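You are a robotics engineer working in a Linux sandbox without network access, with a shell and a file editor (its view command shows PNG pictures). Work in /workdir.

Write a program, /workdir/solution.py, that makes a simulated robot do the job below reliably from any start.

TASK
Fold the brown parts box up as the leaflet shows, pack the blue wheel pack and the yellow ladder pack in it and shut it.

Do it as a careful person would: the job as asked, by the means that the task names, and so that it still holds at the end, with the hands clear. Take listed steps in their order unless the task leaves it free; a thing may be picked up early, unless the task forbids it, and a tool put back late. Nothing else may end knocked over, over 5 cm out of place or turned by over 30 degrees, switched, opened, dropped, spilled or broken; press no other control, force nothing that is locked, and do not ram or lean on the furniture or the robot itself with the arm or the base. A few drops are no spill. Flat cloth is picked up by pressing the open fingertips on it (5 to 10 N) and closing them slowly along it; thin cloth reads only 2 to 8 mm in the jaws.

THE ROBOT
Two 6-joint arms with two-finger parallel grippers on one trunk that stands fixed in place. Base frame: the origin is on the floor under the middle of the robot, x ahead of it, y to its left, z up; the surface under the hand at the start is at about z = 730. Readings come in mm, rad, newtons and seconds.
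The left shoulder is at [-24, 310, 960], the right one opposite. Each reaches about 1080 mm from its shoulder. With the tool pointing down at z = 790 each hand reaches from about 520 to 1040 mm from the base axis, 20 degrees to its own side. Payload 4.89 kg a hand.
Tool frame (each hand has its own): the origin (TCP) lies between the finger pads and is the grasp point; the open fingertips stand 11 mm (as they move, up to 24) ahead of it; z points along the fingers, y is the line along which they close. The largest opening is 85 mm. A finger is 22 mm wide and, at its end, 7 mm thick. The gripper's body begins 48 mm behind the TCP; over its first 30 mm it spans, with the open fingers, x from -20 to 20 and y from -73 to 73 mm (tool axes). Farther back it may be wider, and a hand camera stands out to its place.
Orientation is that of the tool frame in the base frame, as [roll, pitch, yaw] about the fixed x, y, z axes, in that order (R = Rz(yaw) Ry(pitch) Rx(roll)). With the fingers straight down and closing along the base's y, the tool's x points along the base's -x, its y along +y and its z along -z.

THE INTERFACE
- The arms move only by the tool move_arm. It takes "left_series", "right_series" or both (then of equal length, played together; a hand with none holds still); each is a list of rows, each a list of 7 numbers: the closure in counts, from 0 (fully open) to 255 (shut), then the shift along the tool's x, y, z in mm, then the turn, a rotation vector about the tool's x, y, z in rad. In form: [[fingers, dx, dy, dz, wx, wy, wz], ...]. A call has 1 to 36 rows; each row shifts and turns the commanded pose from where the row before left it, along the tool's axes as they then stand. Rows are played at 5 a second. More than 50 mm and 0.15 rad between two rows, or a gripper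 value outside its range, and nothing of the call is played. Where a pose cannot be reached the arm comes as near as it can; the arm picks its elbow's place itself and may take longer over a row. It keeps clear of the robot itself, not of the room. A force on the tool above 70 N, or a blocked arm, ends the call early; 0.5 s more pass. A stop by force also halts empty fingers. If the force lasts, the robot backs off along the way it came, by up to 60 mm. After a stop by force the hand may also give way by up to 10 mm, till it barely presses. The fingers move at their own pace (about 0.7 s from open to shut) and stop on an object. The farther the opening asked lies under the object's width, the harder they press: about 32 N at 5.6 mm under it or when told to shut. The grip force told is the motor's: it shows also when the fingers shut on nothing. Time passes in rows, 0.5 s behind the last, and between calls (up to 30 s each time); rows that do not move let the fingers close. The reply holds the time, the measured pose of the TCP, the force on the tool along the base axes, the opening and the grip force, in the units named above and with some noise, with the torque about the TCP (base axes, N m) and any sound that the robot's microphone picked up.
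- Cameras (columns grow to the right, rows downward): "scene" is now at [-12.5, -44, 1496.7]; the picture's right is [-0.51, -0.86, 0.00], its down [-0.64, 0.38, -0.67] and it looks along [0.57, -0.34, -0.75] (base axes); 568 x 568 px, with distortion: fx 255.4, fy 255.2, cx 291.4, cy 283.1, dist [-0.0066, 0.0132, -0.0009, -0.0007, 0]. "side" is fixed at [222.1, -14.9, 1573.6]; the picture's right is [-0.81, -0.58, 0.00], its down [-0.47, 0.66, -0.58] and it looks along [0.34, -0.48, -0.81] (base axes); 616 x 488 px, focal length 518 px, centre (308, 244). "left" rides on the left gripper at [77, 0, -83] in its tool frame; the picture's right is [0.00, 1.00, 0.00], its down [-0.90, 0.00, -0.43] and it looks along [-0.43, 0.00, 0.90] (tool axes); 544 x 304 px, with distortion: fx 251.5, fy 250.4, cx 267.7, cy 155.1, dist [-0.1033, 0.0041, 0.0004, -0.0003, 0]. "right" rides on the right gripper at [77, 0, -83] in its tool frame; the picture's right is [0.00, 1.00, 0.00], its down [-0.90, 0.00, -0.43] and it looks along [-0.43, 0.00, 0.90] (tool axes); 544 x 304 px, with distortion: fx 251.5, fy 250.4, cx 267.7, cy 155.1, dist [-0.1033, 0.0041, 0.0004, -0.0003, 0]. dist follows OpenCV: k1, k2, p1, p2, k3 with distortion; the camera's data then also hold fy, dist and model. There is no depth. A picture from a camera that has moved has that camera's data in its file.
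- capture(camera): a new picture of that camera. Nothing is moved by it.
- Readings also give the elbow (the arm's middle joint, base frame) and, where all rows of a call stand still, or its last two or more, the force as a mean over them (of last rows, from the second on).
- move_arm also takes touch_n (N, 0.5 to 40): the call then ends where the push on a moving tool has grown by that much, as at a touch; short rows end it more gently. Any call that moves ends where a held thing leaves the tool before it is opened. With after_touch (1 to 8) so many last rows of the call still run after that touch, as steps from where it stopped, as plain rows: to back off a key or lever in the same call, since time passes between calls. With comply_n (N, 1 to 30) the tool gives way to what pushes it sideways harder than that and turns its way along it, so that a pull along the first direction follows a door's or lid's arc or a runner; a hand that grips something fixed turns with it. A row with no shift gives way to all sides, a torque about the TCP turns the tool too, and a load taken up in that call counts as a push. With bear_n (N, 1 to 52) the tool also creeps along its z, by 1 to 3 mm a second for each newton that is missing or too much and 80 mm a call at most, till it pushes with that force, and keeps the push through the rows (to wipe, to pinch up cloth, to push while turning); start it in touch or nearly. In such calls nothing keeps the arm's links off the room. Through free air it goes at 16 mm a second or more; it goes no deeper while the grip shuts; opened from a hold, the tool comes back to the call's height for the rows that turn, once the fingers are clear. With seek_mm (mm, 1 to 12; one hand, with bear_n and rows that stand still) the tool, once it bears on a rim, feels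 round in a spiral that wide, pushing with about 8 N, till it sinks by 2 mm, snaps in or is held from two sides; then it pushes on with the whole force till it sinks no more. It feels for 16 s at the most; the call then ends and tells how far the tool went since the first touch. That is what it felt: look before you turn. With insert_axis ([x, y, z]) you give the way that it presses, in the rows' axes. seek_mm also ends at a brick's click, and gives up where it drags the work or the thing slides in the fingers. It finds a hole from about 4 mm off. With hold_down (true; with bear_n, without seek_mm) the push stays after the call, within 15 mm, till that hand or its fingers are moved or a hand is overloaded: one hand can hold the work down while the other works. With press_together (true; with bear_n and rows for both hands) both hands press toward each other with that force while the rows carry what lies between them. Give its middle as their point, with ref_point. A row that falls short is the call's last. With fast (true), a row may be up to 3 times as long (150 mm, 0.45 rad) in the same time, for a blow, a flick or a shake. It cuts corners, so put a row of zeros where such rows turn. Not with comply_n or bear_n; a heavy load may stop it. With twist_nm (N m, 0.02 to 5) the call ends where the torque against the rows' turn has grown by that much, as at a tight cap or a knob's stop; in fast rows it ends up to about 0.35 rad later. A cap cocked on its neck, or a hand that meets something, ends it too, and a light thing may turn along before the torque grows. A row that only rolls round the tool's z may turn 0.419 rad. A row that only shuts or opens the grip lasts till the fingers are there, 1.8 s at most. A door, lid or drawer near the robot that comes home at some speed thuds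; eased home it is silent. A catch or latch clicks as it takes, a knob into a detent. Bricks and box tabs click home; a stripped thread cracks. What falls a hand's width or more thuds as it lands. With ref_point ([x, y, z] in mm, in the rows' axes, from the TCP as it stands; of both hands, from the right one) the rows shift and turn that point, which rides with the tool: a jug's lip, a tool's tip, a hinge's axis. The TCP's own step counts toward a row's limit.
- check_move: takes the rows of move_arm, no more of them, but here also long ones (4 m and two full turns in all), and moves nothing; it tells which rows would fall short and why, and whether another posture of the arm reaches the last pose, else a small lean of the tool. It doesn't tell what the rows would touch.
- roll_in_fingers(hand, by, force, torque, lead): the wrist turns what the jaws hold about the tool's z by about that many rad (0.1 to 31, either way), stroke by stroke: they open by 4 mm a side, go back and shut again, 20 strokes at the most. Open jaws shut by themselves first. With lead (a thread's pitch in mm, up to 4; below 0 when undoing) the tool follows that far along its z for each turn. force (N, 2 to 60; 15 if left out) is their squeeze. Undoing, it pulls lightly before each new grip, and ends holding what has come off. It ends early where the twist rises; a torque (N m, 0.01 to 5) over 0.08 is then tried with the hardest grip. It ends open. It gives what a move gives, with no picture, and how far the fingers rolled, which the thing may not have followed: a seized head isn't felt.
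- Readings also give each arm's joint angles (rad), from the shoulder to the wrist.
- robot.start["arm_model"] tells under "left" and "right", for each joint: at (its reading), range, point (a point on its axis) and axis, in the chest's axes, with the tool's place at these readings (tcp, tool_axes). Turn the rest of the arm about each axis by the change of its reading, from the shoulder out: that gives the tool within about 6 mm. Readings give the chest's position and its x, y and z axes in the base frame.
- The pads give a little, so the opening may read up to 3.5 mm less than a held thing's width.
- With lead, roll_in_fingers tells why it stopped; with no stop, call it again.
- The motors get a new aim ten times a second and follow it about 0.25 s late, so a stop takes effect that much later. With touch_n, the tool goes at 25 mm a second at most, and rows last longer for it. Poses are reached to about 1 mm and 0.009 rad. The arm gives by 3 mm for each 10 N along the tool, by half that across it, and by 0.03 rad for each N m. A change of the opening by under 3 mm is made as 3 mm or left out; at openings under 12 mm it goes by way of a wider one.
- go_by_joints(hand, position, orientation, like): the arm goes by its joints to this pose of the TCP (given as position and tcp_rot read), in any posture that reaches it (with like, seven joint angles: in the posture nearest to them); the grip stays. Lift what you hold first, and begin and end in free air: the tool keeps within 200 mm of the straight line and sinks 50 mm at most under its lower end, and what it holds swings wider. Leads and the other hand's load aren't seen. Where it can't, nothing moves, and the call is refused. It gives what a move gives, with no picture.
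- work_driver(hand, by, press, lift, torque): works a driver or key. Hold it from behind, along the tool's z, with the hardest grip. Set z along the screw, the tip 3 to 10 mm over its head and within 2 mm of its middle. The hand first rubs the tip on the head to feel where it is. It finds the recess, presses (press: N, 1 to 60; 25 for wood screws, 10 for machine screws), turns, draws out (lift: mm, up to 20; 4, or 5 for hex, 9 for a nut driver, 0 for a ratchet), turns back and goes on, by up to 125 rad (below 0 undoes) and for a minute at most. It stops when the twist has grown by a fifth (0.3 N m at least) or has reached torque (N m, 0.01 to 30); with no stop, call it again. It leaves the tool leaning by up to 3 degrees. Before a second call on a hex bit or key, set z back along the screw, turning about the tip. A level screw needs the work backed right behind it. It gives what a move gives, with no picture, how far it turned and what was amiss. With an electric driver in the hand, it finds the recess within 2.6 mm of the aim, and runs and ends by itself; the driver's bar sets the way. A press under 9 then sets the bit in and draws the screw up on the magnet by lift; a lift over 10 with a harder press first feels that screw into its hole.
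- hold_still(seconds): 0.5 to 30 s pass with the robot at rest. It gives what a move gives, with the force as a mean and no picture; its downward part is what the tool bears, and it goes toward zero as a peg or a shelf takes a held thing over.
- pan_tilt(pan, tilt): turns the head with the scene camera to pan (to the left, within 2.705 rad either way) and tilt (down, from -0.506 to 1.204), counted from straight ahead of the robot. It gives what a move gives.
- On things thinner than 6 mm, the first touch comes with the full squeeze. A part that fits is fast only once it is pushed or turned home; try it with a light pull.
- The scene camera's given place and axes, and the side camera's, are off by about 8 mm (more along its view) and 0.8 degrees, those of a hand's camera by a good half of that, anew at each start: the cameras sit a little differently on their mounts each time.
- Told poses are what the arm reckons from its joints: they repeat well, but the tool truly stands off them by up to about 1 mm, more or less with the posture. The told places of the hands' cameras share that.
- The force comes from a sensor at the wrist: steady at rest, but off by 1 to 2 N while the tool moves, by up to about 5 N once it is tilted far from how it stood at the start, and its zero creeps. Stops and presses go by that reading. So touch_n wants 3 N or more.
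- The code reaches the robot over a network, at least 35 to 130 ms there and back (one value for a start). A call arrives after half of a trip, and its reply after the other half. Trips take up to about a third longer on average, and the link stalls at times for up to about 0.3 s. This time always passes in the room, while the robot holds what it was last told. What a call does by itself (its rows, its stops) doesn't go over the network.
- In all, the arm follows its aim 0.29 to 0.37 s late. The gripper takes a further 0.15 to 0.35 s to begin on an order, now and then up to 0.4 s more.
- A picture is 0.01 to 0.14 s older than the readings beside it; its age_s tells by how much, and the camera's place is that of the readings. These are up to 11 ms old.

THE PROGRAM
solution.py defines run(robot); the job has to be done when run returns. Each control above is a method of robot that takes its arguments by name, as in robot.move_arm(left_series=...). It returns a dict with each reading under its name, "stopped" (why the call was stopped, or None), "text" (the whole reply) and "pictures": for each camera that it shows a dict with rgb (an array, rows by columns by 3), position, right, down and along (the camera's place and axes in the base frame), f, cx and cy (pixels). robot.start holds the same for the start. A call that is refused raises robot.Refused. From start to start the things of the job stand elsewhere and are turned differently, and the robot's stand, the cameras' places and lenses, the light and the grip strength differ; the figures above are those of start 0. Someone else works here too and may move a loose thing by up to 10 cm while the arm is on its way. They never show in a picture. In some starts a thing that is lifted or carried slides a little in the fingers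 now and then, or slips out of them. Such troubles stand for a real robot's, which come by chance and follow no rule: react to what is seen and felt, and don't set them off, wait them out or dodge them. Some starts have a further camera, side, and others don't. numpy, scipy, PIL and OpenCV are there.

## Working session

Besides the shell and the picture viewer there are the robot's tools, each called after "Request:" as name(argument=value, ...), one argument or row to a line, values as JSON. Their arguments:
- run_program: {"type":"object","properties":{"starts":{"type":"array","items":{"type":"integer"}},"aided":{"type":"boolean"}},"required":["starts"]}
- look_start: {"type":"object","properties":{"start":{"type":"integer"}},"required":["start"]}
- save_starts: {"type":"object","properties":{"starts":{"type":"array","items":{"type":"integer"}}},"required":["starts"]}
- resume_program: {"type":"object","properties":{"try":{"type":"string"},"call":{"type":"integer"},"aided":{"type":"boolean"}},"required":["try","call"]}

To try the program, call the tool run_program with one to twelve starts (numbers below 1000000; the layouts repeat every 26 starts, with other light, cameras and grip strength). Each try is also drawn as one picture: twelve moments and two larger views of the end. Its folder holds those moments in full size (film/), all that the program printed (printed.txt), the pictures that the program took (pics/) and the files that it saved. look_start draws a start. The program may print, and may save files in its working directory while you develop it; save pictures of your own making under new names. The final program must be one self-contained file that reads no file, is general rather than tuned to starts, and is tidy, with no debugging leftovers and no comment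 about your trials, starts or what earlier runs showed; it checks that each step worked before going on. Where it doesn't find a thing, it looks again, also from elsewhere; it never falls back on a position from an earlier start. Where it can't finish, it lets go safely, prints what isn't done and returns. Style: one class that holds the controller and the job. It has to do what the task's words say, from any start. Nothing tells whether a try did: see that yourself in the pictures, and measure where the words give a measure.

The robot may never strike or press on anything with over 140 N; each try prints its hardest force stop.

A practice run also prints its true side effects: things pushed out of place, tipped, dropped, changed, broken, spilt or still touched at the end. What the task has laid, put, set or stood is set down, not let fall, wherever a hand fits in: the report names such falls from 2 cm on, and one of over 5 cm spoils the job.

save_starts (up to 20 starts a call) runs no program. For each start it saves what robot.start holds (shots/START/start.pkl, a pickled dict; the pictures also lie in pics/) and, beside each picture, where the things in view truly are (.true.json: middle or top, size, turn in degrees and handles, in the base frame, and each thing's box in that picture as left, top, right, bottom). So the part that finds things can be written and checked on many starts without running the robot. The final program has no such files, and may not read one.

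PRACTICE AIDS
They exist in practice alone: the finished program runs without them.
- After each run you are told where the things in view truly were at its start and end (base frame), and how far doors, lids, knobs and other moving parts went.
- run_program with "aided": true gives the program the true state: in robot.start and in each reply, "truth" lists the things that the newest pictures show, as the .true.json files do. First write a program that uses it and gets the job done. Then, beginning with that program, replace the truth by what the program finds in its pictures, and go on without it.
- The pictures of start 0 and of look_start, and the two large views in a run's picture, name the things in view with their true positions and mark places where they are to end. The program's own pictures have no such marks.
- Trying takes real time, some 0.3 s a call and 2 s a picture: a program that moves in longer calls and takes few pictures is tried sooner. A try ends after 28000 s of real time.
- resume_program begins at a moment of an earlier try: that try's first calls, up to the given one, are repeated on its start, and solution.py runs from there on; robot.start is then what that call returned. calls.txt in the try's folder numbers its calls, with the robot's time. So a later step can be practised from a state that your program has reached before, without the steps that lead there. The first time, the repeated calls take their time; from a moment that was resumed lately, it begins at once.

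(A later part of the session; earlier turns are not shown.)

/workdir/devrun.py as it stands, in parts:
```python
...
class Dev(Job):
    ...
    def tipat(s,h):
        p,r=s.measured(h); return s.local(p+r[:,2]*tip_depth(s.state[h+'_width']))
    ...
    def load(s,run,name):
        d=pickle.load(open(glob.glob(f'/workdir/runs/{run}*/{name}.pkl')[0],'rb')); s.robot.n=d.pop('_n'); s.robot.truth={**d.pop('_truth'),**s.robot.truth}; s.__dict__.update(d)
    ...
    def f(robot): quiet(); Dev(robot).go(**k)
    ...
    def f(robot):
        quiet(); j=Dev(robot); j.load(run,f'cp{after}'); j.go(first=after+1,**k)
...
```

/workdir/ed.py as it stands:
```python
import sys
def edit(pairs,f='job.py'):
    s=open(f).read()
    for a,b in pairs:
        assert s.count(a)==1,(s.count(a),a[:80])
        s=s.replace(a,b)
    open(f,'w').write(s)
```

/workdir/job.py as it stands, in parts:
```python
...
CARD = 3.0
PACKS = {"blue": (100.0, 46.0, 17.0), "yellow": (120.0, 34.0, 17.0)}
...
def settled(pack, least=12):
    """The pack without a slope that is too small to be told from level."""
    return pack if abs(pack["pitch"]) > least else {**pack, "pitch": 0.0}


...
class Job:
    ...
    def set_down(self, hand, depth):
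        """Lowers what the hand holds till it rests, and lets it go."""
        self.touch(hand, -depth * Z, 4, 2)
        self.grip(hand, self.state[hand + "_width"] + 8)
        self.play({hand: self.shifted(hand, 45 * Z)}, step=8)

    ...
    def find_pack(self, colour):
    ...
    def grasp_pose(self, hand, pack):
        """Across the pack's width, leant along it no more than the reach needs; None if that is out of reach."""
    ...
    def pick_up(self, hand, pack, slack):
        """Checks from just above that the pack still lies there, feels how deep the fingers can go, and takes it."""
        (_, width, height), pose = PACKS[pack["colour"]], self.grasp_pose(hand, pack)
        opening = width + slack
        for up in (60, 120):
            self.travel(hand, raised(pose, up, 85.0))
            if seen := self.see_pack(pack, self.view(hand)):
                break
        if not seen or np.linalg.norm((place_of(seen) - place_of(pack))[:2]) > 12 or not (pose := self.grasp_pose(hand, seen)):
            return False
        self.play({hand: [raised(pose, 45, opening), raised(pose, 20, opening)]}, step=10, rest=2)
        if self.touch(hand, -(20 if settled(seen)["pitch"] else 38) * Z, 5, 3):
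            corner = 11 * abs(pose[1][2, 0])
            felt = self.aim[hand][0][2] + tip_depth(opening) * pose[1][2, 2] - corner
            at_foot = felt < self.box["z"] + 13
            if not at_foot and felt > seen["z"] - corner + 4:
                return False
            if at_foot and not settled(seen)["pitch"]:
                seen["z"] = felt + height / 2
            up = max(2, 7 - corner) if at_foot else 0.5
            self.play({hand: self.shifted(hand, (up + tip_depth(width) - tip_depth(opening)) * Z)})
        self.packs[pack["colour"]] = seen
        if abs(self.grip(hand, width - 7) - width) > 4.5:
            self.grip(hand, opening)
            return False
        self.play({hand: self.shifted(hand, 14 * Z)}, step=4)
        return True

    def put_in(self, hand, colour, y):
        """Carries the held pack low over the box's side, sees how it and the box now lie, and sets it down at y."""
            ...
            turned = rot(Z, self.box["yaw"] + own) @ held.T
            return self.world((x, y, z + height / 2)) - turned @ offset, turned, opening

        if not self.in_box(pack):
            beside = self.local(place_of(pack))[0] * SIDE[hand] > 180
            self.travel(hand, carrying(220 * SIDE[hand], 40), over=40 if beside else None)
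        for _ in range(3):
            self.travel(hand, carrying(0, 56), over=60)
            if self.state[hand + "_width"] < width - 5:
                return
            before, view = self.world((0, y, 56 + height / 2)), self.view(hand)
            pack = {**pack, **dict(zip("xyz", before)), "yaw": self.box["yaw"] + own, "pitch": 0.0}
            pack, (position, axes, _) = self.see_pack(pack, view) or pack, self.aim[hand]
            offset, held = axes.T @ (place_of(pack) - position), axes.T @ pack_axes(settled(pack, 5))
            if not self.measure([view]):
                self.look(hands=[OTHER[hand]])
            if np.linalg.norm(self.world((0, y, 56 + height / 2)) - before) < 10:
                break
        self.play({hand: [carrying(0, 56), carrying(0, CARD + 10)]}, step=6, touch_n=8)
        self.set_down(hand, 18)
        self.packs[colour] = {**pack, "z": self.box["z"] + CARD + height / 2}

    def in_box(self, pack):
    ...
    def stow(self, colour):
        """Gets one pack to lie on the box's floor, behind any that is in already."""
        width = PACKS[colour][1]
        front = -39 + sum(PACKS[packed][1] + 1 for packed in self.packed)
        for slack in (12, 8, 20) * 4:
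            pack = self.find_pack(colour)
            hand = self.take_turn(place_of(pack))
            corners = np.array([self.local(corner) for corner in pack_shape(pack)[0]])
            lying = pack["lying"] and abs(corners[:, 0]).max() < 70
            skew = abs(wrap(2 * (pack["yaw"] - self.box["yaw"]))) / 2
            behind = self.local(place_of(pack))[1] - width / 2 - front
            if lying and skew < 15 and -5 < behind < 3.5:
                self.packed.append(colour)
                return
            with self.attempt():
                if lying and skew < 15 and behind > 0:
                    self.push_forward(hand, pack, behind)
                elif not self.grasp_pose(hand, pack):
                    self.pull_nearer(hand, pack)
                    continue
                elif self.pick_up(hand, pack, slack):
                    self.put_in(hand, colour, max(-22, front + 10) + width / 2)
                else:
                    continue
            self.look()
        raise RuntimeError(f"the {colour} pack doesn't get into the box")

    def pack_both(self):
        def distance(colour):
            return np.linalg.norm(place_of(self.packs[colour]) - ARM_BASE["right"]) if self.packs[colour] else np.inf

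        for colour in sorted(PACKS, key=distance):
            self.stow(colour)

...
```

View /workdir/m.png

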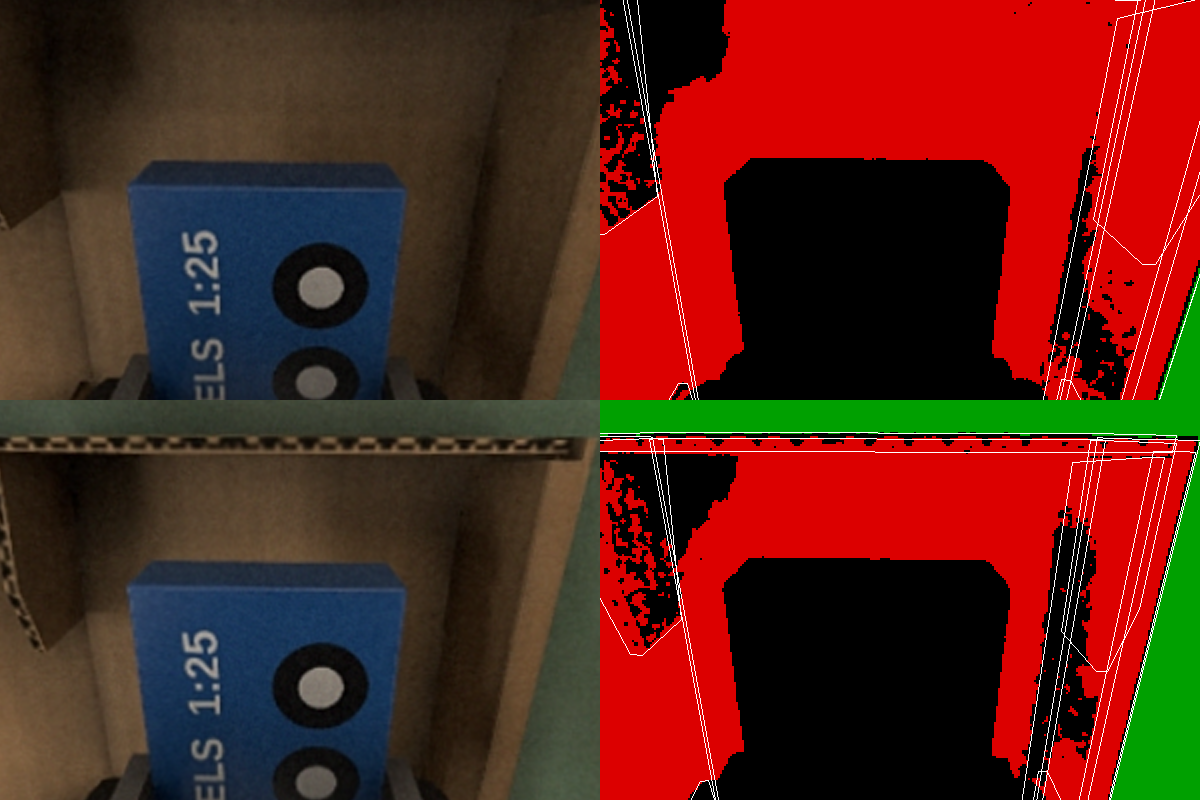

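```bash
cd /workdir; awk '/== 14/{f=1} f' runs/061_start41/log.txt | sed -n '2,3p' | cut -c1-170; grep -h -B1 "measure True" runs/0[56]*/log.txt | grep " pack " | sed 's/.*at\[//' | awk '{print $NF}' | tr -d '].' | sort -n | tr '\n' ' '; sed -n 258,272p runs/061_start41/calls.txt | tr '\n' ';'
```

```text
258 t659 pack blue ok seen 426 clash 0.02 pitch -2 err[-0.2  0.6  2.9] 0.7 tilt0 at[457. 277.  17.]
262 t666 pack blue ok seen 455 clash 0.02 pitch -3 err[0.3 1.4 2.3] 0.3 tilt0 at[457. 277.  17.]
49 52 54 54 54 54 55 64 64 64 64 64 65 65 65 65 65 65 65 65 66 66 66 66 67 67 67 258 658.9 s capture;259 660.4 s move_arm;260 663.0 s move_arm;261 665.5 s move_arm;262 665.6 s capture;263 667.9 s move_arm;264 671.3 s move_arm;265 673.7 s move_arm;266 675.3 s move_arm;267 680.5 s move_arm;268 681.8 s move_arm;269 684.2 s move_arm;270 685.8 s move_arm;271 686.1 s capture;272 687.6 s move_arm;
```

```bash
cd /workdir; grep -B1 "measure True" runs/0[56]*/log.txt | grep " pack " | grep -E " (49|5.)\.\]" | cut -c1-140; cat > solution.py <<'EOF'
import sys; sys.path.insert(0,'/workdir')
from devrun import *
def run(robot):
    j=Dev(robot); j.load('061_start41','cp14'); s=j
    def say(kw):
        r=j.robot.last; f=sys._getframe(3)
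        if 'right_series' in kw and f.f_code.co_name!='travel':
            old,s.state=s.state,r; print(j.robot.n,f.f_code.co_name,len(kw['right_series']),s.tipat('right'),r['right_force'],r['right_width'],(r['stopped'] or '')[:40]); s.state=old
    j.robot.verbose=say
    p=s.find_pack('blue'); print(s.grasp_pose('right',p)[1][:,2].round(2)*10); s.pick_up('right',p,22); print(s.packs['blue']['z']); s.put_in('right','blue',1)
EOF
```

```text
runs/051_start29/log.txt-270 t670 pack blue ok seen 409 clash 0.01 pitch 0 err[-1.6  0.9 -1.9] 0.4 tilt0 at[-0.  1. 54.]
runs/051_start45/log.txt-267 t662 pack blue ok seen 471 clash 0.02 pitch -1 err[ 1.1  0.6 -1.4] -0.4 tilt0 at[-3.  0. 54.]
runs/051_start50/log.txt-269 t680 pack blue ok seen 530 clash 0.01 pitch 1 err[-0.7  0.8 -1.2] -0.1 tilt0 at[-2.  1. 54.]
runs/058_start31/log.txt-262 t645 pack blue ok seen 541 clash 0.02 pitch -1 err[-1.3  1.9 -1.7] 0.1 tilt0 at[-0.  0. 54.]
runs/061_start41/log.txt-271 t686 pack blue ok seen 445 clash 0.01 pitch 1 err[ 1.   1.5 -1.1] 0.1 tilt0 at[ 0.  1. 49.]
runs/061_start46/log.txt-312 t756 pack blue ok seen 463 clash 0.01 pitch -1 err[ 0.3 -0.8 -0.6] -0.1 tilt0 at[ 1. 30. 52.]
runs/061_start70/log.txt-271 t678 pack blue ok seen 232 clash 0.03 pitch 18 err[-0.1 -2.9 10.8] -0.7 tilt0 at[ 1. -0. 55.]
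```

Request:
resume_program(
  try="061_start41",
  call=254,
  aided=true,
)

```text
start 41: the program ran to its end; ended at 683 s after 15 calls; force stops 0; side effects: blue wheel pack was let fall 3 cm into its place; picture: runs/062_start41/film.png
truly, at the start (base frame, mm): brown parts box middle [668.0, 24.0, 731.0], turned 21.0 degrees; blue wheel pack middle [946.0, -229.0, 747.0], turned 155.0 degrees; brown parts box inside top [668.0, 25.0, 733.0], turned 21.0 degrees; yellow ladder pack middle [984.0, -147.0, 747.0], turned 155.0 degrees; brown parts box lid middle [610.0, 174.0, 731.0], turned to -0.0 degrees (shut 90.0, open 0.0); brown parts box left lid wing middle [522.0, 143.0, 731.0], turned to 0.0 degrees (shut 90.0, open 0.0); brown parts box back wall middle [638.0, 101.0, 731.0], turned to -0.0 degrees (shut 90.0, open 0.0); brown parts box lid flap middle [583.0, 242.0, 731.0], turned to 0.0 degrees (shut 90.0, open 0.0); brown parts box left back ear middle [542.0, 63.0, 731.0], turned to 0.0 degrees (shut 90.0, open 0.0); brown parts box right lid wing middle [695.0, 210.0, 731.0], turned to 0.0 degrees (shut 90.0, open 0.0); brown parts box right back ear middle [734.0, 138.0, 731.0], turned to 0.0 degrees (shut 90.0, open 0.0); brown parts box left side middle [572.0, -14.0, 731.0], turned to 0.0 degrees (shut 90.0, open 0.0); brown parts box right side middle [764.0, 61.0, 731.0], turned to 0.0 degrees (shut 90.0, open 0.0); brown parts box front wall middle [698.0, -54.0, 731.0], turned to -0.0 degrees (shut 90.0, open 0.0); brown parts box left front ear middle [603.0, -93.0, 731.0], turned to -0.0 degrees (shut 90.0, open 0.0); brown parts box inner wall middle [716.0, -100.0, 731.0], turned to 0.0 degrees (shut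 90.0, open 0.0)
truly, at the end (base frame, mm): brown parts box middle [556.0, 137.0, 731.0], turned -75.0 degrees; blue wheel pack middle [820.0, -168.0, 738.0], turned -155.0 degrees; brown parts box inside top [558.0, 138.0, 733.0], turned -75.0 degrees; yellow ladder pack middle [984.0, -147.0, 747.0], turned 155.0 degrees; brown parts box wall top middle [499.0, 122.0, 775.0], turned to 81.5 degrees (shut 90.0, open 0.0); brown parts box inner wall middle [503.0, 123.0, 754.0], turned to 97.4 degrees (shut 90.0, open 0.0); brown parts box front wall middle [496.0, 121.0, 753.0], turned to 89.4 degrees (shut 90.0, open 0.0); brown parts box right side middle [577.0, 59.0, 753.0], turned to 90.1 degrees (shut 90.0, open 0.0); brown parts box right front ear middle [514.0, 70.0, 753.0], turned to 89.5 degrees (shut 90.0, open 0.0); brown parts box right back ear middle [629.0, 98.0, 753.0], turned to 85.4 degrees (shut 90.0, open 0.0); brown parts box left front ear middle [485.0, 175.0, 753.0], turned to 89.5 degrees (shut 90.0, open 0.0); brown parts box left side middle [535.0, 216.0, 753.0], turned to 89.4 degrees (shut 90.0, open 0.0); brown parts box left back ear middle [600.0, 208.0, 753.0], turned to 84.4 degrees (shut 90.0, open 0.0); brown parts box back wall middle [632.0, 158.0, 744.0], turned to 36.3 degrees (shut 90.0, open 0.0); brown parts box lid middle [693.0, 174.0, 790.0], turned to -0.0 degrees (shut 90.0, open 0.0); brown parts box right lid wing middle [706.0, 98.0, 805.0], turned to 90.5 degrees (shut 90.0, open 0.0)
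truly, parts that move: brown parts box lid turns from 90 (shut) to 0 (open) degrees: -0 at the start, -0.1 to 2.5 on the way, -0 at the end; brown parts box left lid wing turns from 90 (shut) to 0 (open) degrees: 0 at the start, 0 to 172 on the way, 91.1 at the end; brown parts box back wall turns from 90 (shut) to 0 (open) degrees: -0 at the start, -0.8 to 90.6 on the way, 36.3 at the end; brown parts box lid flap turns from 90 (shut) to 0 (open) degrees: 0 at the start, 0 to 109.3 on the way, 55.7 at the end; brown parts box left back ear turns from 90 (shut) to 0 (open) degrees: 0 at the start, -78.4 to 160 on the way, 84.4 at the end; brown parts box right lid wing turns from 90 (shut) to 0 (open) degrees: 0 at the start, 0 to 171 on the way, 90.5 at the end; brown parts box right back ear turns from 90 (shut) to 0 (open) degrees: 0 at the start, -78 to 158.1 on the way, 85.4 at the end; brown parts box left side turns from 90 (shut) to 0 (open) degrees: 0 at the start, 0 to 160.8 on the way, 89.4 at the end
258 t658 pack blue ok seen 419 clash 0.03 pitch -2 err[-0.6  0.3  3.7] 1.0 tilt0 at[457. 277.  17.]
[  0.8  -0.4 -10. ]
261 t664 pack blue ok seen 457 clash 0.02 pitch -3 err[0.1 1.4 2.6] 0.2 tilt0 at[457. 277.  17.]
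262 pick_up 7 [455.8 278.2  44.7] [-0.1, -0.2, 1.1] 68.5 
263 touch 13 [455.9 277.3   9.8] [0.2, -0.1, 2.4] 68.5 stopped in row 13 (right hand): the forc
264 pick_up 1 [455.8 277.1  19.8] [-1.0, -0.6, 0.4] 68.5 
265 grip 5 [455.5 277.9  15.5] [0.1, -0.8, 0.6] 45.6 
266 pick_up 4 [455.6 278.3  29.4] [0.5, 0.0, -0.5] 45.1 
747.3498766089224
  MOVED blue wheel pack 141 call 267 t678 near 69 travel put_in run
  ! 267 t678 travel:479 put_in:1070 stopped in row 11 (right hand): the held thing left the tool; the commanded pose is now th 
268 play 11 [220.1   1.3  46.5] [1.5, -0.4, 0.8] 39.2
```

```bash
cd /workdir; python3 - <<'EOF'
from ed import edit
edit([("""(20 if settled(seen)["pitch"] else 38)""","""(22 if settled(seen)["pitch"] else 46)"""),
("up = max(2, 7 - corner) if at_foot else 0.5","up = max(2, 4.5 - corner) if at_foot else 0.5"),
("""and sets it down at y.\"\"\"""","""and sets it down at y.

        False if it slipped out on the way.
        \"\"\""""),
("""< width - 5:
                return
""","""< width - 5:
                return False
"""),
("""        self.set_down(hand, 18)
        self.packs[colour] = {**pack, "z": self.box["z"] + CARD + height / 2}
""","""        kept = self.state[hand + "_width"] > width - 5
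        self.set_down(hand, 18)
        self.packs[colour] = {**pack, "z": self.box["z"] + CARD + height / 2}
        return kept
"""),
("""Gets one pack to lie on the box's floor, behind any that is in already.\"\"\"
        width = PACKS[colour][1]
""","""Lays one pack on the box's floor, behind any that is in already. One that has slipped is taken anew.\"\"\"
        width, laid = PACKS[colour][1], False
"""),
("for slack in (12, 8, 20) * 4:","for tries, slack in enumerate((12, 8, 20) * 4):"),
("""lying = pack["lying"] and abs""","""lying = pack["lying"] and (laid or tries > 5) and abs"""),
("""                    self.put_in(hand, colour,""","""                    laid = self.put_in(hand, colour,""")],'job.py')
EOF
cat > solution.py <<'EOF'
import sys; sys.path.insert(0,'/workdir')
from devrun import *
def run(robot):
    j=Dev(robot); j.load('061_start41','cp14'); s=j
    def say(kw):
        r=j.robot.last; f=sys._getframe(3)
        if 'right_series' in kw and f.f_code.co_name in('touch','put_in'):
            old,s.state=s.state,r; print(j.robot.n,f.f_code.co_name,len(kw['right_series']),s.tipat('right'),r['right_width'],(r['stopped'] or '')[11:18]); s.state=old
    j.robot.verbose=say
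    j.log=lambda *a:print(j.robot.n,a[1][0],a[-1].split('tilt')[-1]) if a[0]=='pack' else 0
    s.pack_both()
EOF
```

```text
(no output)
```

Request:
resume_program(
  try="061_start41",
  call=254,
  aided=true,
)

```text
start 41: the program ran to its end; ended at 824 s after 86 calls; force stops 0; side effects: none; picture: runs/063_start41/film.png
truly, at the start (base frame, mm): brown parts box middle [668.0, 24.0, 731.0], turned 21.0 degrees; blue wheel pack middle [946.0, -229.0, 747.0], turned 155.0 degrees; brown parts box inside top [668.0, 25.0, 733.0], turned 21.0 degrees; yellow ladder pack middle [984.0, -147.0, 747.0], turned 155.0 degrees; brown parts box lid middle [610.0, 174.0, 731.0], turned to -0.0 degrees (shut 90.0, open 0.0); brown parts box left lid wing middle [522.0, 143.0, 731.0], turned to 0.0 degrees (shut 90.0, open 0.0); brown parts box back wall middle [638.0, 101.0, 731.0], turned to -0.0 degrees (shut 90.0, open 0.0); brown parts box lid flap middle [583.0, 242.0, 731.0], turned to 0.0 degrees (shut 90.0, open 0.0); brown parts box left back ear middle [542.0, 63.0, 731.0], turned to 0.0 degrees (shut 90.0, open 0.0); brown parts box right lid wing middle [695.0, 210.0, 731.0], turned to 0.0 degrees (shut 90.0, open 0.0); brown parts box right back ear middle [734.0, 138.0, 731.0], turned to 0.0 degrees (shut 90.0, open 0.0); brown parts box left side middle [572.0, -14.0, 731.0], turned to 0.0 degrees (shut 90.0, open 0.0); brown parts box right side middle [764.0, 61.0, 731.0], turned to 0.0 degrees (shut 90.0, open 0.0); brown parts box front wall middle [698.0, -54.0, 731.0], turned to -0.0 degrees (shut 90.0, open 0.0); brown parts box left front ear middle [603.0, -93.0, 731.0], turned to -0.0 degrees (shut 90.0,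 open 0.0); brown parts box inner wall middle [716.0, -100.0, 731.0], turned to 0.0 degrees (shut 90.0, open 0.0)
truly, at the end (base frame, mm): brown parts box middle [556.0, 137.0, 731.0], turned -75.0 degrees; blue wheel pack middle [537.0, 131.0, 741.0], turned -75.0 degrees; brown parts box inside top [557.0, 138.0, 733.0], turned -75.0 degrees; yellow ladder pack middle [582.0, 141.0, 741.0], turned -71.0 degrees; brown parts box lid middle [695.0, 174.0, 788.0], turned to -0.0 degrees (shut 90.0, open 0.0); brown parts box left lid wing middle [668.0, 247.0, 803.0], turned to 91.1 degrees (shut 90.0, open 0.0); brown parts box lid flap middle [739.0, 186.0, 837.0], turned to 55.7 degrees (shut 90.0, open 0.0); brown parts box right lid wing middle [708.0, 98.0, 803.0], turned to 90.5 degrees (shut 90.0, open 0.0); brown parts box left back ear middle [600.0, 208.0, 753.0], turned to 84.1 degrees (shut 90.0, open 0.0); brown parts box back wall middle [632.0, 158.0, 744.0], turned to 34.6 degrees (shut 90.0, open 0.0); brown parts box right back ear middle [629.0, 98.0, 753.0], turned to 85.2 degrees (shut 90.0, open 0.0); brown parts box wall top middle [499.0, 122.0, 775.0], turned to 81.5 degrees (shut 90.0, open 0.0); brown parts box left side middle [535.0, 216.0, 753.0], turned to 89.4 degrees (shut 90.0, open 0.0); brown parts box right side middle [577.0, 59.0, 753.0], turned to 90.1 degrees (shut 90.0, open 0.0); brown parts box inner wall middle [503.0, 123.0, 754.0], turned to 97.4 degrees (shut 90.0, open 0.0); brown parts box front wall middle [496.0, 121.0, 753.0], turned to 89.4 degrees (shut 90.0, open 0.0)
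truly, parts that move: brown parts box lid turns from 90 (shut) to 0 (open) degrees: -0 at the start, -0 to -0 on the way, -0 at the end; brown parts box left lid wing turns from 90 (shut) to 0 (open) degrees: 0 at the start, 0 to 91.1 on the way, 91.1 at the end; brown parts box back wall turns from 90 (shut) to 0 (open) degrees: -0 at the start, -0 to 36.3 on the way, 34.6 at the end; brown parts box lid flap turns from 90 (shut) to 0 (open) degrees: 0 at the start, 0 to 55.7 on the way, 55.7 at the end; brown parts box left back ear turns from 90 (shut) to 0 (open) degrees: 0 at the start, 0 to 84.4 on the way, 84.1 at the end; brown parts box right lid wing turns from 90 (shut) to 0 (open) degrees: 0 at the start, 0 to 90.5 on the way, 90.5 at the end; brown parts box right back ear turns from 90 (shut) to 0 (open) degrees: 0 at the start, 0 to 85.4 on the way, 85.2 at the end; brown parts box left side turns from 90 (shut) to 0 (open) degrees: 0 at the start, 0 to 89.4 on the way, 89.4 at the end
258 b 0 at[457. 277.  17.]
262 b 0 at[457. 277.  17.]
264 touch 16 [456.  277.8  10. ] 58.4 row 14 
270 b 0 at[-1.  1. 61.]
271 put_in 10 [ 2.4 -0.7 22.4] 45.1 
272 touch 9 [ 2.2 -0.1 10.1] 45.1 row 9 (
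282 b 0 at[ 2.  0. 11.]
286 touch 7 [ 1.6 43.5 15.6] 24.3 
296 b 0 at[  2. -16.  11.]
301 y 0 at[388. 336.  17.]
305 y 0 at[388. 336.  17.]
307 touch 16 [388.4 336.2  13.9] 46.1 row 12 
313 y 0 at[ 0. 35. 64.]
314 put_in 9 [ 1.6 34.4 20.4] 33.6 
315 touch 9 [ 1.2 34.7  9.4] 33.6 row 9 (
325 y 0 at[ 4. 36. 11.]
329 touch 7 [ 3.8 74.1 15.6] 24.3 
339 y 0 at[ 3. 24. 11.]
```

```bash
cd /workdir && wc -l job.py && cat solution.py && cat devrun.py && sed -n 1,330p job.py
```

```text
1226 job.py
import sys; sys.path.insert(0,'/workdir')
from devrun import *
def run(robot):
    j=Dev(robot); j.load('061_start41','cp14'); s=j
    def say(kw):
        r=j.robot.last; f=sys._getframe(3)
        if 'right_series' in kw and f.f_code.co_name in('touch','put_in'):
            old,s.state=s.state,r; print(j.robot.n,f.f_code.co_name,len(kw['right_series']),s.tipat('right'),r['right_width'],(r['stopped'] or '')[11:18]); s.state=old
    j.robot.verbose=say
    j.log=lambda *a:print(j.robot.n,a[1][0],a[-1].split('tilt')[-1]) if a[0]=='pack' else 0
    s.pack_both()
import pickle,glob,sys,time,numpy as np
import job as J
from job import *
np.set_printoptions(precision=1,suppress=True,linewidth=200)
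SHORT={'left side':'LS','right side':'RS','left front ear':'LFE','right front ear':'RFE','left back ear':'LBE','right back ear':'RBE','front wall':'FW','wall top':'WT','inner wall':'IW','back wall':'BW','lid':'LID','lid flap':'FL','left lid wing':'LW','right lid wing':'RW'}
MINE={k.replace('lid flap','flap').replace(' lid wing',' wing'):v for k,v in SHORT.items()}
KNOWN={'stopped','text','t','chest position','chest axes','head pan, tilt','truth','pictures'}
NAMES={'blue':'blue wheel pack','yellow':'yellow ladder pack'}
class Counted:
    def __init__(s,robot): s.r=robot; s.n=0; s.start=robot.start; s.Refused=robot.Refused; s.truth={}; s.last=robot.start; s.take(robot.start); s.verbose=0; s.pics=[]
    def take(s,r):
        for t in r.get('truth',[]):
            o=s.truth.get(t['name'])
            if o and 'size' in t and 'centre' in t and s.n and getattr(s,'watch',True):
                d=np.linalg.norm(np.subtract(t['centre'],o['centre']))
                near=min(np.linalg.norm(np.subtract(r[h+'_position'],t['centre'])) for h in HANDS); f=sys._getframe(2); w=[]
                while f and len(w)<4: w.append(f.f_code.co_name); f=f.f_back
                if d>15 and (near>190 or ('travel' in w and 'put_in' not in w) or ('put_in' in w and near>60)): print(f"  MOVED {t['name']} {d:.0f} call {s.n} t{r['t']:.0f} near {near:.0f}",*w[1:])
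            s.truth[t['name']]={**t,'_n':s.n}
    def __getattr__(s,k):
        if k=='watch': raise AttributeError
        f=getattr(s.r,k)
        def g(**kw):
            s.n+=1; r0=f(**kw); r=s.last={**s.last,**r0} if k=='capture' else r0; s.take(r)
            if k=='capture': s.pics.append((s.n,kw['camera'],r['pictures'][kw['camera']],dict(s.truth)))
            odd=[f'{k}: {v}'[:120] for k,v in r.items() if k not in KNOWN and not k.endswith(('_position','_tcp_rot','_force','_moment','_width','_joint angles','_elbow','z of','mean force','pressing with')) and not k.startswith(('stopped','stops so'))]
            if k!='capture' and ((r['stopped'] and 'was asked' not in r['stopped']) or odd):
                f_=sys._getframe(2); w=[]
                while f_ and len(w)<2 and 'job' in f_.f_code.co_filename: w.append(f'{f_.f_code.co_name}:{f_.f_lineno}'); f_=f_.f_back
                print('  !',s.n,f"t{r['t']:.0f}",*w,(r['stopped'] or '')[:90],odd or '')
            if s.verbose and k=='move_arm': s.verbose(kw)
            return r0
        return g
class Dev(Job):
    def __init__(s,robot): super().__init__(Counted(robot))
    def ang(s): return {SHORT[n[16:]]:t['now'] for n,t in s.robot.truth.items() if 'now' in t}
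    def boxerr(s):
        b=s.robot.truth.get('brown parts box')
        if not b: return ''
        c=box_shape(s.box)[0].mean(0); e=rot(Z,-s.box['yaw'])@(c-b['centre'])
        return f"err({e[0]:.1f},{e[1]:.1f},{e[2]:.1f},{wrap(s.box['yaw']-b['yaw']):.1f})"+(f" tilt{b['tilt']}" if b['tilt'] else '')
    def log(s,*a): print(s.robot.n,f"t{s.robot.last['t']:.0f}",*a)
    def look(s,expected=None,hands=HANDS):
        try: super().look(expected,hands)
        finally:
            A=s.ang(); s.log('look',s.boxerr(),f"seen {s.box.get('seen')} clash {s.box.get('clash',0):.3f}",*[f"{MINE.get(k,k)}={s.box[k]:.0f}/{A.get(MINE.get(k),np.nan):.0f}" for k in expected or {}])
    def measure(s,views,*g):
        r=super().measure(views,*g); b=s.box if r else fit(box_shape,s.box,views,BOX_STEPS)
        if not r or sys._getframe(1).f_code.co_name!='look': s.log('measure',r,s.boxerr(),f"seen {b['seen']} clash {b['clash']:.3f}")
        return r
    def see_blank(s,hand):
        super().see_blank(hand); s.log('blank',hand[0],f"{s.box['x']:.0f} {s.box['y']:.0f} {s.box['yaw']:.0f}",s.boxerr(),f"seen {s.box['seen']} clash {s.box['clash']:.3f}")
    def survey(s):
        super().survey(); s.log('work place',*[round(s.work_place[k]) for k in('x','y','yaw')])
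    def calibrate(s):
        super().calibrate(); s.log('calib',s.boxerr(),s.mounts['left'],s.mounts['right'])
    def see_pack(s,pack,view):
        p=fit(pack_shape,pack,[view],PACK_STEPS); r=super().see_pack(pack,view); t=s.robot.truth.get(NAMES[pack['colour']])
        s.log('pack',pack['colour'],'ok' if r else 'NO',f"seen {p['seen']} clash {p['clash']:.2f} pitch {p['pitch']:.0f}",t and f"err{place_of(p)-t['centre']} {wrap(2*(p['yaw']-t['yaw']))/2:.1f} tilt{t['tilt']} at{s.local(np.array(t['centre'])).round()}")
        return r
    def packat(s,c):
        t=s.robot.truth[NAMES[c]]; return f"{c[0]}{s.local(np.array(t['centre'])).round().astype(int)} y{wrap(2*(t['yaw']-s.box['yaw']))/2:.0f} t{t['tilt']}"
    def tipat(s,h):
        p,r=s.measured(h); return s.local(p+r[:,2]*tip_depth(s.state[h+'_width']))
    def say(s,kw,only=None):
        r=s.robot.last; old,s.state=s.state,r; A=s.ang(); f=sys._getframe(4)
        s.log(f'{f.f_code.co_name}:{f.f_lineno}',*[f"{h[0]}:{s.tipat(h)} F{rot(Z,-s.box['yaw'])@r[h+'_force']} w{r[h+'_width']:.0f}" for h in HANDS if h+'_series' in kw],
              *[f'{k}={A[k]:.0f}' for k in (only or '').split() if k in A],*[s.packat(c) for c in NAMES if c in (only or '')],s.boxerr()); s.state=old
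    def save(s,name):
        d={k:v for k,v in s.__dict__.items() if k not in('robot','state')}; d['_n']=s.robot.n; d['_truth']=s.robot.truth
        pickle.dump(d,open(name+'.pkl','wb'))
    def load(s,run,name):
        d=pickle.load(open(glob.glob(f'/workdir/runs/{run}*/{name}.pkl')[0],'rb')); s.robot.n=d.pop('_n'); s.robot.truth={**d.pop('_truth'),**s.robot.truth}; s.__dict__.update(d)
    def go(s,first=0,last=99,verbose={}):
        try:
            for i,(name,step) in enumerate(s.steps()):
                if first<=i<=last:
                    s.robot.verbose=(lambda kw,i=i:s.say(kw,verbose[i])) if i in verbose else 0
                    step(); s.save(f'cp{i}'); s.log(f'== {i}',name)
        except RuntimeError as e: print('STOPPED',e)
        finally:
            print(*[f'{k}={v:.0f}' for k,v in s.ang().items()])
            pickle.dump(s.robot.pics,open('pics.pkl','wb'))
def quiet():
    sys.stdout=open('log.txt','w',buffering=1)
def start(**k):
    def f(robot): quiet(); Dev(robot).go(**k)
    return f
def resume(run,after,**k):
    def f(robot):
        quiet(); j=Dev(robot); j.load(run,f'cp{after}'); j.go(first=after+1,**k)
    return f
"""Folds the brown parts box up, packs the blue and the yellow pack in it and shuts it.

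Lengths are in mm, angles in degrees. A pose is (TCP position, tool axes, opening).
The box's frame has its origin under the middle of its floor, y toward the lid and x to the right.
The box is known as a dict of x, y, z, yaw and the angle by which each panel is folded up.
"""
import contextlib
import itertools
import re

import cv2
import numpy as np
from scipy.optimize import least_squares
from scipy.spatial.transform import Rotation

HANDS = ("left", "right")
SIDE = {"left": -1, "right": 1}
OTHER = {"left": "right", "right": "left"}
ARM_BASE = {"left": np.array([60.0, 420.0, 960.0]), "right": np.array([60.0, -420.0, 960.0])}
HAND_CAMERA = np.array([77.0, 0.0, -83.0])
X, Y, Z = np.eye(3)
TABLE_Z = 730.0
CARD = 3.0
PACKS = {"blue": (100.0, 46.0, 17.0), "yellow": (120.0, 34.0, 17.0)}
CELL = 5.0
GRID = np.stack(np.meshgrid(np.arange(100, 1400, CELL), np.arange(-1100, 900, CELL)), -1)


# ---------------------------------------------------------------- geometry

def vec(*values):
    return np.array(values, float)


def unit(v):
    return v / np.linalg.norm(v)


def rot(axis, angle):
    return Rotation.from_rotvec(np.radians(angle) * np.asarray(axis, float)).as_matrix()


def heading(angle):
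    return vec(np.cos(np.radians(angle)), np.sin(np.radians(angle)), 0)


def rising(angle):
    """The direction that rises by this angle from the box's y axis."""
    return np.roll(heading(angle), 1)


def bearing(v):
    return np.degrees(np.arctan2(v[1], v[0]))


def wrap(angle):
    return (angle + 180) % 360 - 180


def place_of(thing):
    return vec(thing["x"], thing["y"], thing["z"])


def mirrored(*half):
    return [*half, *[(-x, y) for x, y in half]]


def prism(outline, height):
    return np.array([(x, y, z) for z in (0, height) for x, y in outline], float)


def blank_panels():
    """For each panel: the panel it hangs on, a point of its crease, where it points to, its corners."""
    panels = {
        "floor": (None, (0, 61.5), 270, mirrored((81.5, -61.5), (81.5, 61.5))),
        "front wall": ("floor", (0, -61.5), 270, mirrored((82, -61.5), (82, -104.6))),
        "wall top": ("front wall", (0, -104.6), 270, mirrored((80, -104.6), (80, -111.4))),
        "inner wall": ("wall top", (0, -111.4), 270, mirrored((79, -111.4), (76, -151))),
        "back wall": ("floor", (0, 61.5), 90, mirrored((82, 61.5), (82, 104.9))),
        "lid": ("back wall", (0, 104.9), 90, mirrored((77.5, 104.9), (77.5, 217.6))),
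        "flap": ("lid", (0, 217.6), 90, mirrored((71, 217.6), (60, 253))),
    }
    for hand, k in SIDE.items():
        for name, parent, (x, y), out, outline in (
                ("side", "floor", (81.5, 0), 90 - 90 * k,
                 ((81.5, -58.3), (125, -58.3), (125, 58.3), (81.5, 58.3))),
                ("front ear", f"{hand} side", (100, -58.3), 270,
                 ((85, -58.3), (123, -58.3), (123, -93), (114, -113), (85, -113))),
                ("back ear", f"{hand} side", (100, 58.3), 90,
                 ((85, 58.3), (123, 58.3), (123, 90), (113, 109), (85, 109))),
                ("wing", "lid", (77.5, 175), 90 - 90 * k,
                 ((77.5, 110), (95, 120), (106, 133), (112, 150), (112, 199), (77.5, 211)))):
            panels[f"{hand} {name}"] = parent, (k * x, y), out, [(k * u, v) for u, v in outline]
    return {name: (parent, vec(*crease, CARD / 2), heading(out - 90), prism(outline, CARD))
            for name, (parent, crease, out, outline) in panels.items()}


PANELS = blank_panels()


def box_shape(box):
    """The corners of every panel. The angles of floor and back wall both count from the table."""
    frames, solids = {None: (rot(Z, box["yaw"]), place_of(box))}, []
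    for name, (parent, crease, axis, corners) in PANELS.items():
        turn = rot(axis, box.get(name, 0) + (box.get("floor", 0) if name == "back wall" else 0))
        r, p = frames[parent]
        r, p = frames[name] = r @ turn, p + r @ (crease - turn @ crease)
        solids.append(p + corners @ r.T)
    return solids


def pack_axes(pack):
    return rot(Z, pack["yaw"]) @ rot(Y, pack["pitch"])


def settled(pack, least=12):
    """The pack without a slope that is too small to be told from level."""
    return pack if abs(pack["pitch"]) > least else {**pack, "pitch": 0.0}


def pack_shape(pack):
    length, width, height = PACKS[pack["colour"]]
    corners = prism(mirrored((length / 2, width / 2), (length / 2, -width / 2)), height) - Z * height / 2
    return [place_of(pack) + corners @ pack_axes(pack).T]


# ---------------------------------------------------------------- poses

def tip_depth(opening):
    """How far the fingertips stand ahead of the TCP."""
    return 11 + 0.92 * (np.sqrt(57.15 ** 2 - (opening / 2 - 4.9) ** 2) - 43.04)


def tool_axes(camera, lean=0.0, toward=0.0):
    """Fingers down with the hand's camera on one heading, then the hand leant toward another."""
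    return rot(heading(toward + 90), lean) @ rot(Z, camera) @ np.diag([1.0, -1.0, -1.0])


def tip_pose(point, axes, opening=0.0, at=(0.0, 0.0)):
    """The pose that puts the fingertips, or the spot `at` on their end face, on a point."""
    return point - axes @ vec(*at, tip_depth(opening)), axes, opening


def box_pose(box, point, camera, lean=0.0, toward=0.0, opening=0.0, at=(0.0, 0.0)):
    """A fingertip pose given in the box's frame."""
    axes = tool_axes(camera + box["yaw"], lean, toward + box["yaw"])
    return tip_pose(place_of(box) + rot(Z, box["yaw"]) @ np.asarray(point, float), axes, opening, at)


def view_pose(point, camera, lean, distance, opening=0.0):
    """The pose from which the hand's camera has a point well clear of the fingers."""
    axes = tool_axes(camera, lean, camera)
    return point + distance * rot(heading(camera + 90), lean + 15) @ Z - axes @ HAND_CAMERA, axes, opening


def raised(pose, by, opening=None):
    return pose[0] + by * Z, pose[1], pose[2] if opening is None else opening


def spin(r0, r1):
    return Rotation.from_matrix(r0.T @ r1).as_rotvec()


def between(a, b, t):
    return a[0] + t * (b[0] - a[0]), a[1] @ Rotation.from_rotvec(t * spin(a[1], b[1])).as_matrix(), b[2]


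def row(a, b):
    closure = 255.0 if b[2] <= 0 else float(np.clip((85.2 - b[2]) / 0.3365, 0, 255))
    return [closure, *map(float, a[1].T @ (b[0] - a[0])), *map(float, spin(a[1], b[1]))]


def wrist(hand, position, along):
    """The axis of the wrist's middle joint, and the way from the shoulder to the wrist in the arm's plane."""
    centre = position - 242 * along - ARM_BASE[hand]
    sideways = heading(bearing(centre) + 90 - SIDE[hand] * np.degrees(np.arcsin(min(1, 134 / np.hypot(*centre[:2])))))
    axis = unit(np.cross(along, sideways))
    link = centre - 100 * axis
    return axis, link - sideways * (link @ sideways)


def wrist_roll(hand, pose):
    axis = wrist(hand, pose[0], pose[1][:, 2])[0]
    return bearing((-axis @ pose[1][:, 0], axis @ pose[1][:, 1]))


def spare_reach(hand, pose):
    """How far the wrist is from the end of the arm's reach, from its own shoulder and from the trunk."""
    stretch = wrist(hand, pose[0], pose[1][:, 2])[1]
    return min(808 - np.linalg.norm(stretch), np.hypot(*stretch[:2]) - 155, (pose[0] - 242 * pose[1][:, 2])[0] - 145)


def first_in_reach(hand, poses):
    """The first of the poses that is in reach, else the one that is nearest to it."""
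    return max(poses, key=lambda pose: min(5, spare_reach(hand, pose)))


def reachable(hand, pose):
    return spare_reach(hand, pose) > 5 and abs(wrist_roll(hand, pose)) < 165


# ---------------------------------------------------------------- pictures

def grown(mask, size):
    return cv2.dilate(mask.astype(np.uint8), np.ones((size, size), np.uint8)) > 0


def shrunk(mask, size):
    return ~grown(~mask, size)


def largest(mask):
    count, labels, stats, _ = cv2.connectedComponentsWithStats(mask.astype(np.uint8))
    return labels == 1 + stats[1:, cv2.CC_STAT_AREA].argmax() if count > 1 else mask


def drawn(hulls, size):
    mask = np.zeros(size, np.uint8)
    for hull in hulls:
        cv2.fillConvexPoly(mask, np.round(np.clip(hull, -3000, 3000) * 16).astype(np.int32), 1, shift=4)
    return mask > 0


def filled(mask):
    return drawn([cv2.convexHull(cv2.findNonZero(mask.astype(np.uint8)))[:, 0]] if mask.any() else [], mask.shape)


def read_picture(picture):
    """Undistorts a picture and sorts its pixels by their tint against the green table's."""
    lens = np.array([[picture["f"], 0, picture["cx"]], [0, picture.get("fy", picture["f"]), picture["cy"]], [0, 0, 1]])
    rgb = cv2.undistort(np.asarray(picture["rgb"], np.float32), lens, np.array(picture.get("dist", np.zeros(5)), float))
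    logs = np.log(cv2.GaussianBlur(rgb, (0, 0), 0.8) + 4)
    red, yellow, lit = logs[..., 0] - logs[..., 1], logs[..., 1] - logs[..., 2], logs.max(2) > np.log(34)
    green = lit & (yellow - red > 0.25) & (red < -0.04) & (yellow > 0.05)
    cast = (np.median(red[green]), np.median(yellow[green])) if green.mean() > 0.02 else (-0.16, 0.24)
    red, yellow = red - cast[0], yellow - cast[1]
    return {"lens": lens, "position": np.array(picture["position"], float),
            "axes": np.array([picture["right"], picture["down"], picture["along"]], float).T,
            "logs": logs, "lit": lit, "reddish": red > 0.205, "chroma": np.exp(logs[..., 1]) * abs(1 - np.exp(0.14 - yellow)),
            "table": lit & (abs(red) < 0.12) & (abs(yellow) < 0.13),
            "card": lit & (abs(red - 0.41) < 0.13) & (abs(yellow - 0.14) < 0.14),
            "blue": lit & (yellow < -0.35) & (red < 0.14),
            "yellow": lit & (yellow > 0.42) & (red > 0.22)}


def remounted(view, mount):
    """The view with its camera shifted (mm) and turned (degrees) along the camera's own axes."""
    return {**view, "position": view["position"] + view["axes"] @ mount[:3], "axes": view["axes"] @ rot(mount[3:], 1)}


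def project(view, points):
    seen = (points - view["position"]) @ view["axes"]
    seen[..., 2] = np.maximum(seen[..., 2], 5)
    return ((seen / seen[..., 2:]) @ view["lens"].T)[..., :2]


def outlines(view, solids):
    pixels = np.split(project(view, np.vstack(solids)), np.cumsum([len(s) for s in solids])[:-1])
    return [p[cv2.convexHull(p.astype(np.float32), returnPoints=False)[:, 0]] for p in pixels]


def outside(points, hulls):
    """The signed distance of points from the union of convex outlines."""
    distances = []
    for hull in hulls:
        edge = np.roll(hull, -1, 0) - hull
        normal = edge[:, ::-1] * (1, -1) / np.maximum(np.hypot(*edge.T), 1e-9)[:, None]
        distances.append((points @ normal.T - (hull * normal).sum(1)).max(1))
    return np.min(distances, 0)


def border(mask, valid):
    points = []
    for dy, dx in ((0, 1), (1, 0)):
        v, u = np.nonzero((mask[dy:, dx:] != mask[:len(mask) - dy, :mask.shape[1] - dx]) & valid[dy:, dx:])
        points.append(np.c_[u + dx / 2, v + dy / 2])
    return np.vstack(points)


def evidence(view, thing, solids):
    """Each pixel's vote for or against the thing, and the points at which its outline shows. Glare has no vote."""
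    if "colour" not in thing:
        valid = grown(shrunk(view["card"], 3), 9) & grown(shrunk(view["table"], 3), 9) & shrunk(view["lit"], 3)
        kinds = [grown(shrunk(view["blue"] | view["yellow"], 5), 13), view["card"], view["table"], view["lit"]]
        return np.select(kinds, [0.0, 1.0, -1.0, -0.4]), border(view["reddish"], valid & ~kinds[0])
    near = grown(drawn(outlines(view, solids), view["lit"].shape), 61)
    coloured = grown(shrunk(view[thing["colour"]], 3), 3) & near
    coloured &= largest(grown(coloured, 13))
    if not coloured.any():
        return -view["lit"].astype(np.float32), np.zeros((0, 2))
    coloured &= view["chroma"] > 0.28 * np.percentile(view["chroma"][coloured], 70)
    whole, level = filled(coloured), view["logs"][..., 2 if thing["colour"] == "blue" else 1]
    glare = grown(shrunk(~whole & (level > np.percentile(level[coloured], 70) + 0.1), 3), 9)
    return whole.astype(np.float32) - (view["lit"] & ~whole & ~glare), border(whole, grown(coloured, 5) & ~glare)


def fit(shape, thing, views, steps, scan=()):
    """Moves a model onto what the views show: first by overlap, then by its outline.

    `steps` names the free figures, each with its scale; those in `scan` are tried at all angles.
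    Gives the thing with `seen`, the count of outline points that it explains, `votes`, the pixels
    for it less those against it, and `clash`, the share of it that the pictures contradict.
    """
    clues, expected = [evidence(view, thing, shape(thing)) for view in views], thing

    def hulls(trial):
        solids = shape(trial)
        return [outlines(view, solids) for view in views]

    def covered(trial):
        return np.concatenate([votes[drawn(h, votes.shape)] for (votes, _), h in zip(clues, hulls(trial))])

    def overlap(trial):
        return covered(trial).sum() - sum(abs(trial[key] - expected[key]) / step for key, step in steps.items())

    def moved(change):
        return {**thing, **{key: thing[key] + step * c for (key, step), c in zip(steps.items(), change)}}

    def misfit(change):
        return np.concatenate([outside(points, h) for points, h in zip(edges, hulls(moved(change)))] + [0.5 * change])

    for size in (8, 4, 2, 1, 0.5):
        for key in scan if size in (2, 1) else ():
            thing = max([thing] + [{**thing, key: angle} for angle in range(-40, 141, 10)], key=overlap)
        best = overlap(thing)
        for _ in range(8):
            before = best
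            for key in steps if size <= 2 else ("x", "y", "yaw"):
                for sign in (1, -1):
                    trial = {**thing, key: thing[key] + sign * size * steps[key]}
```

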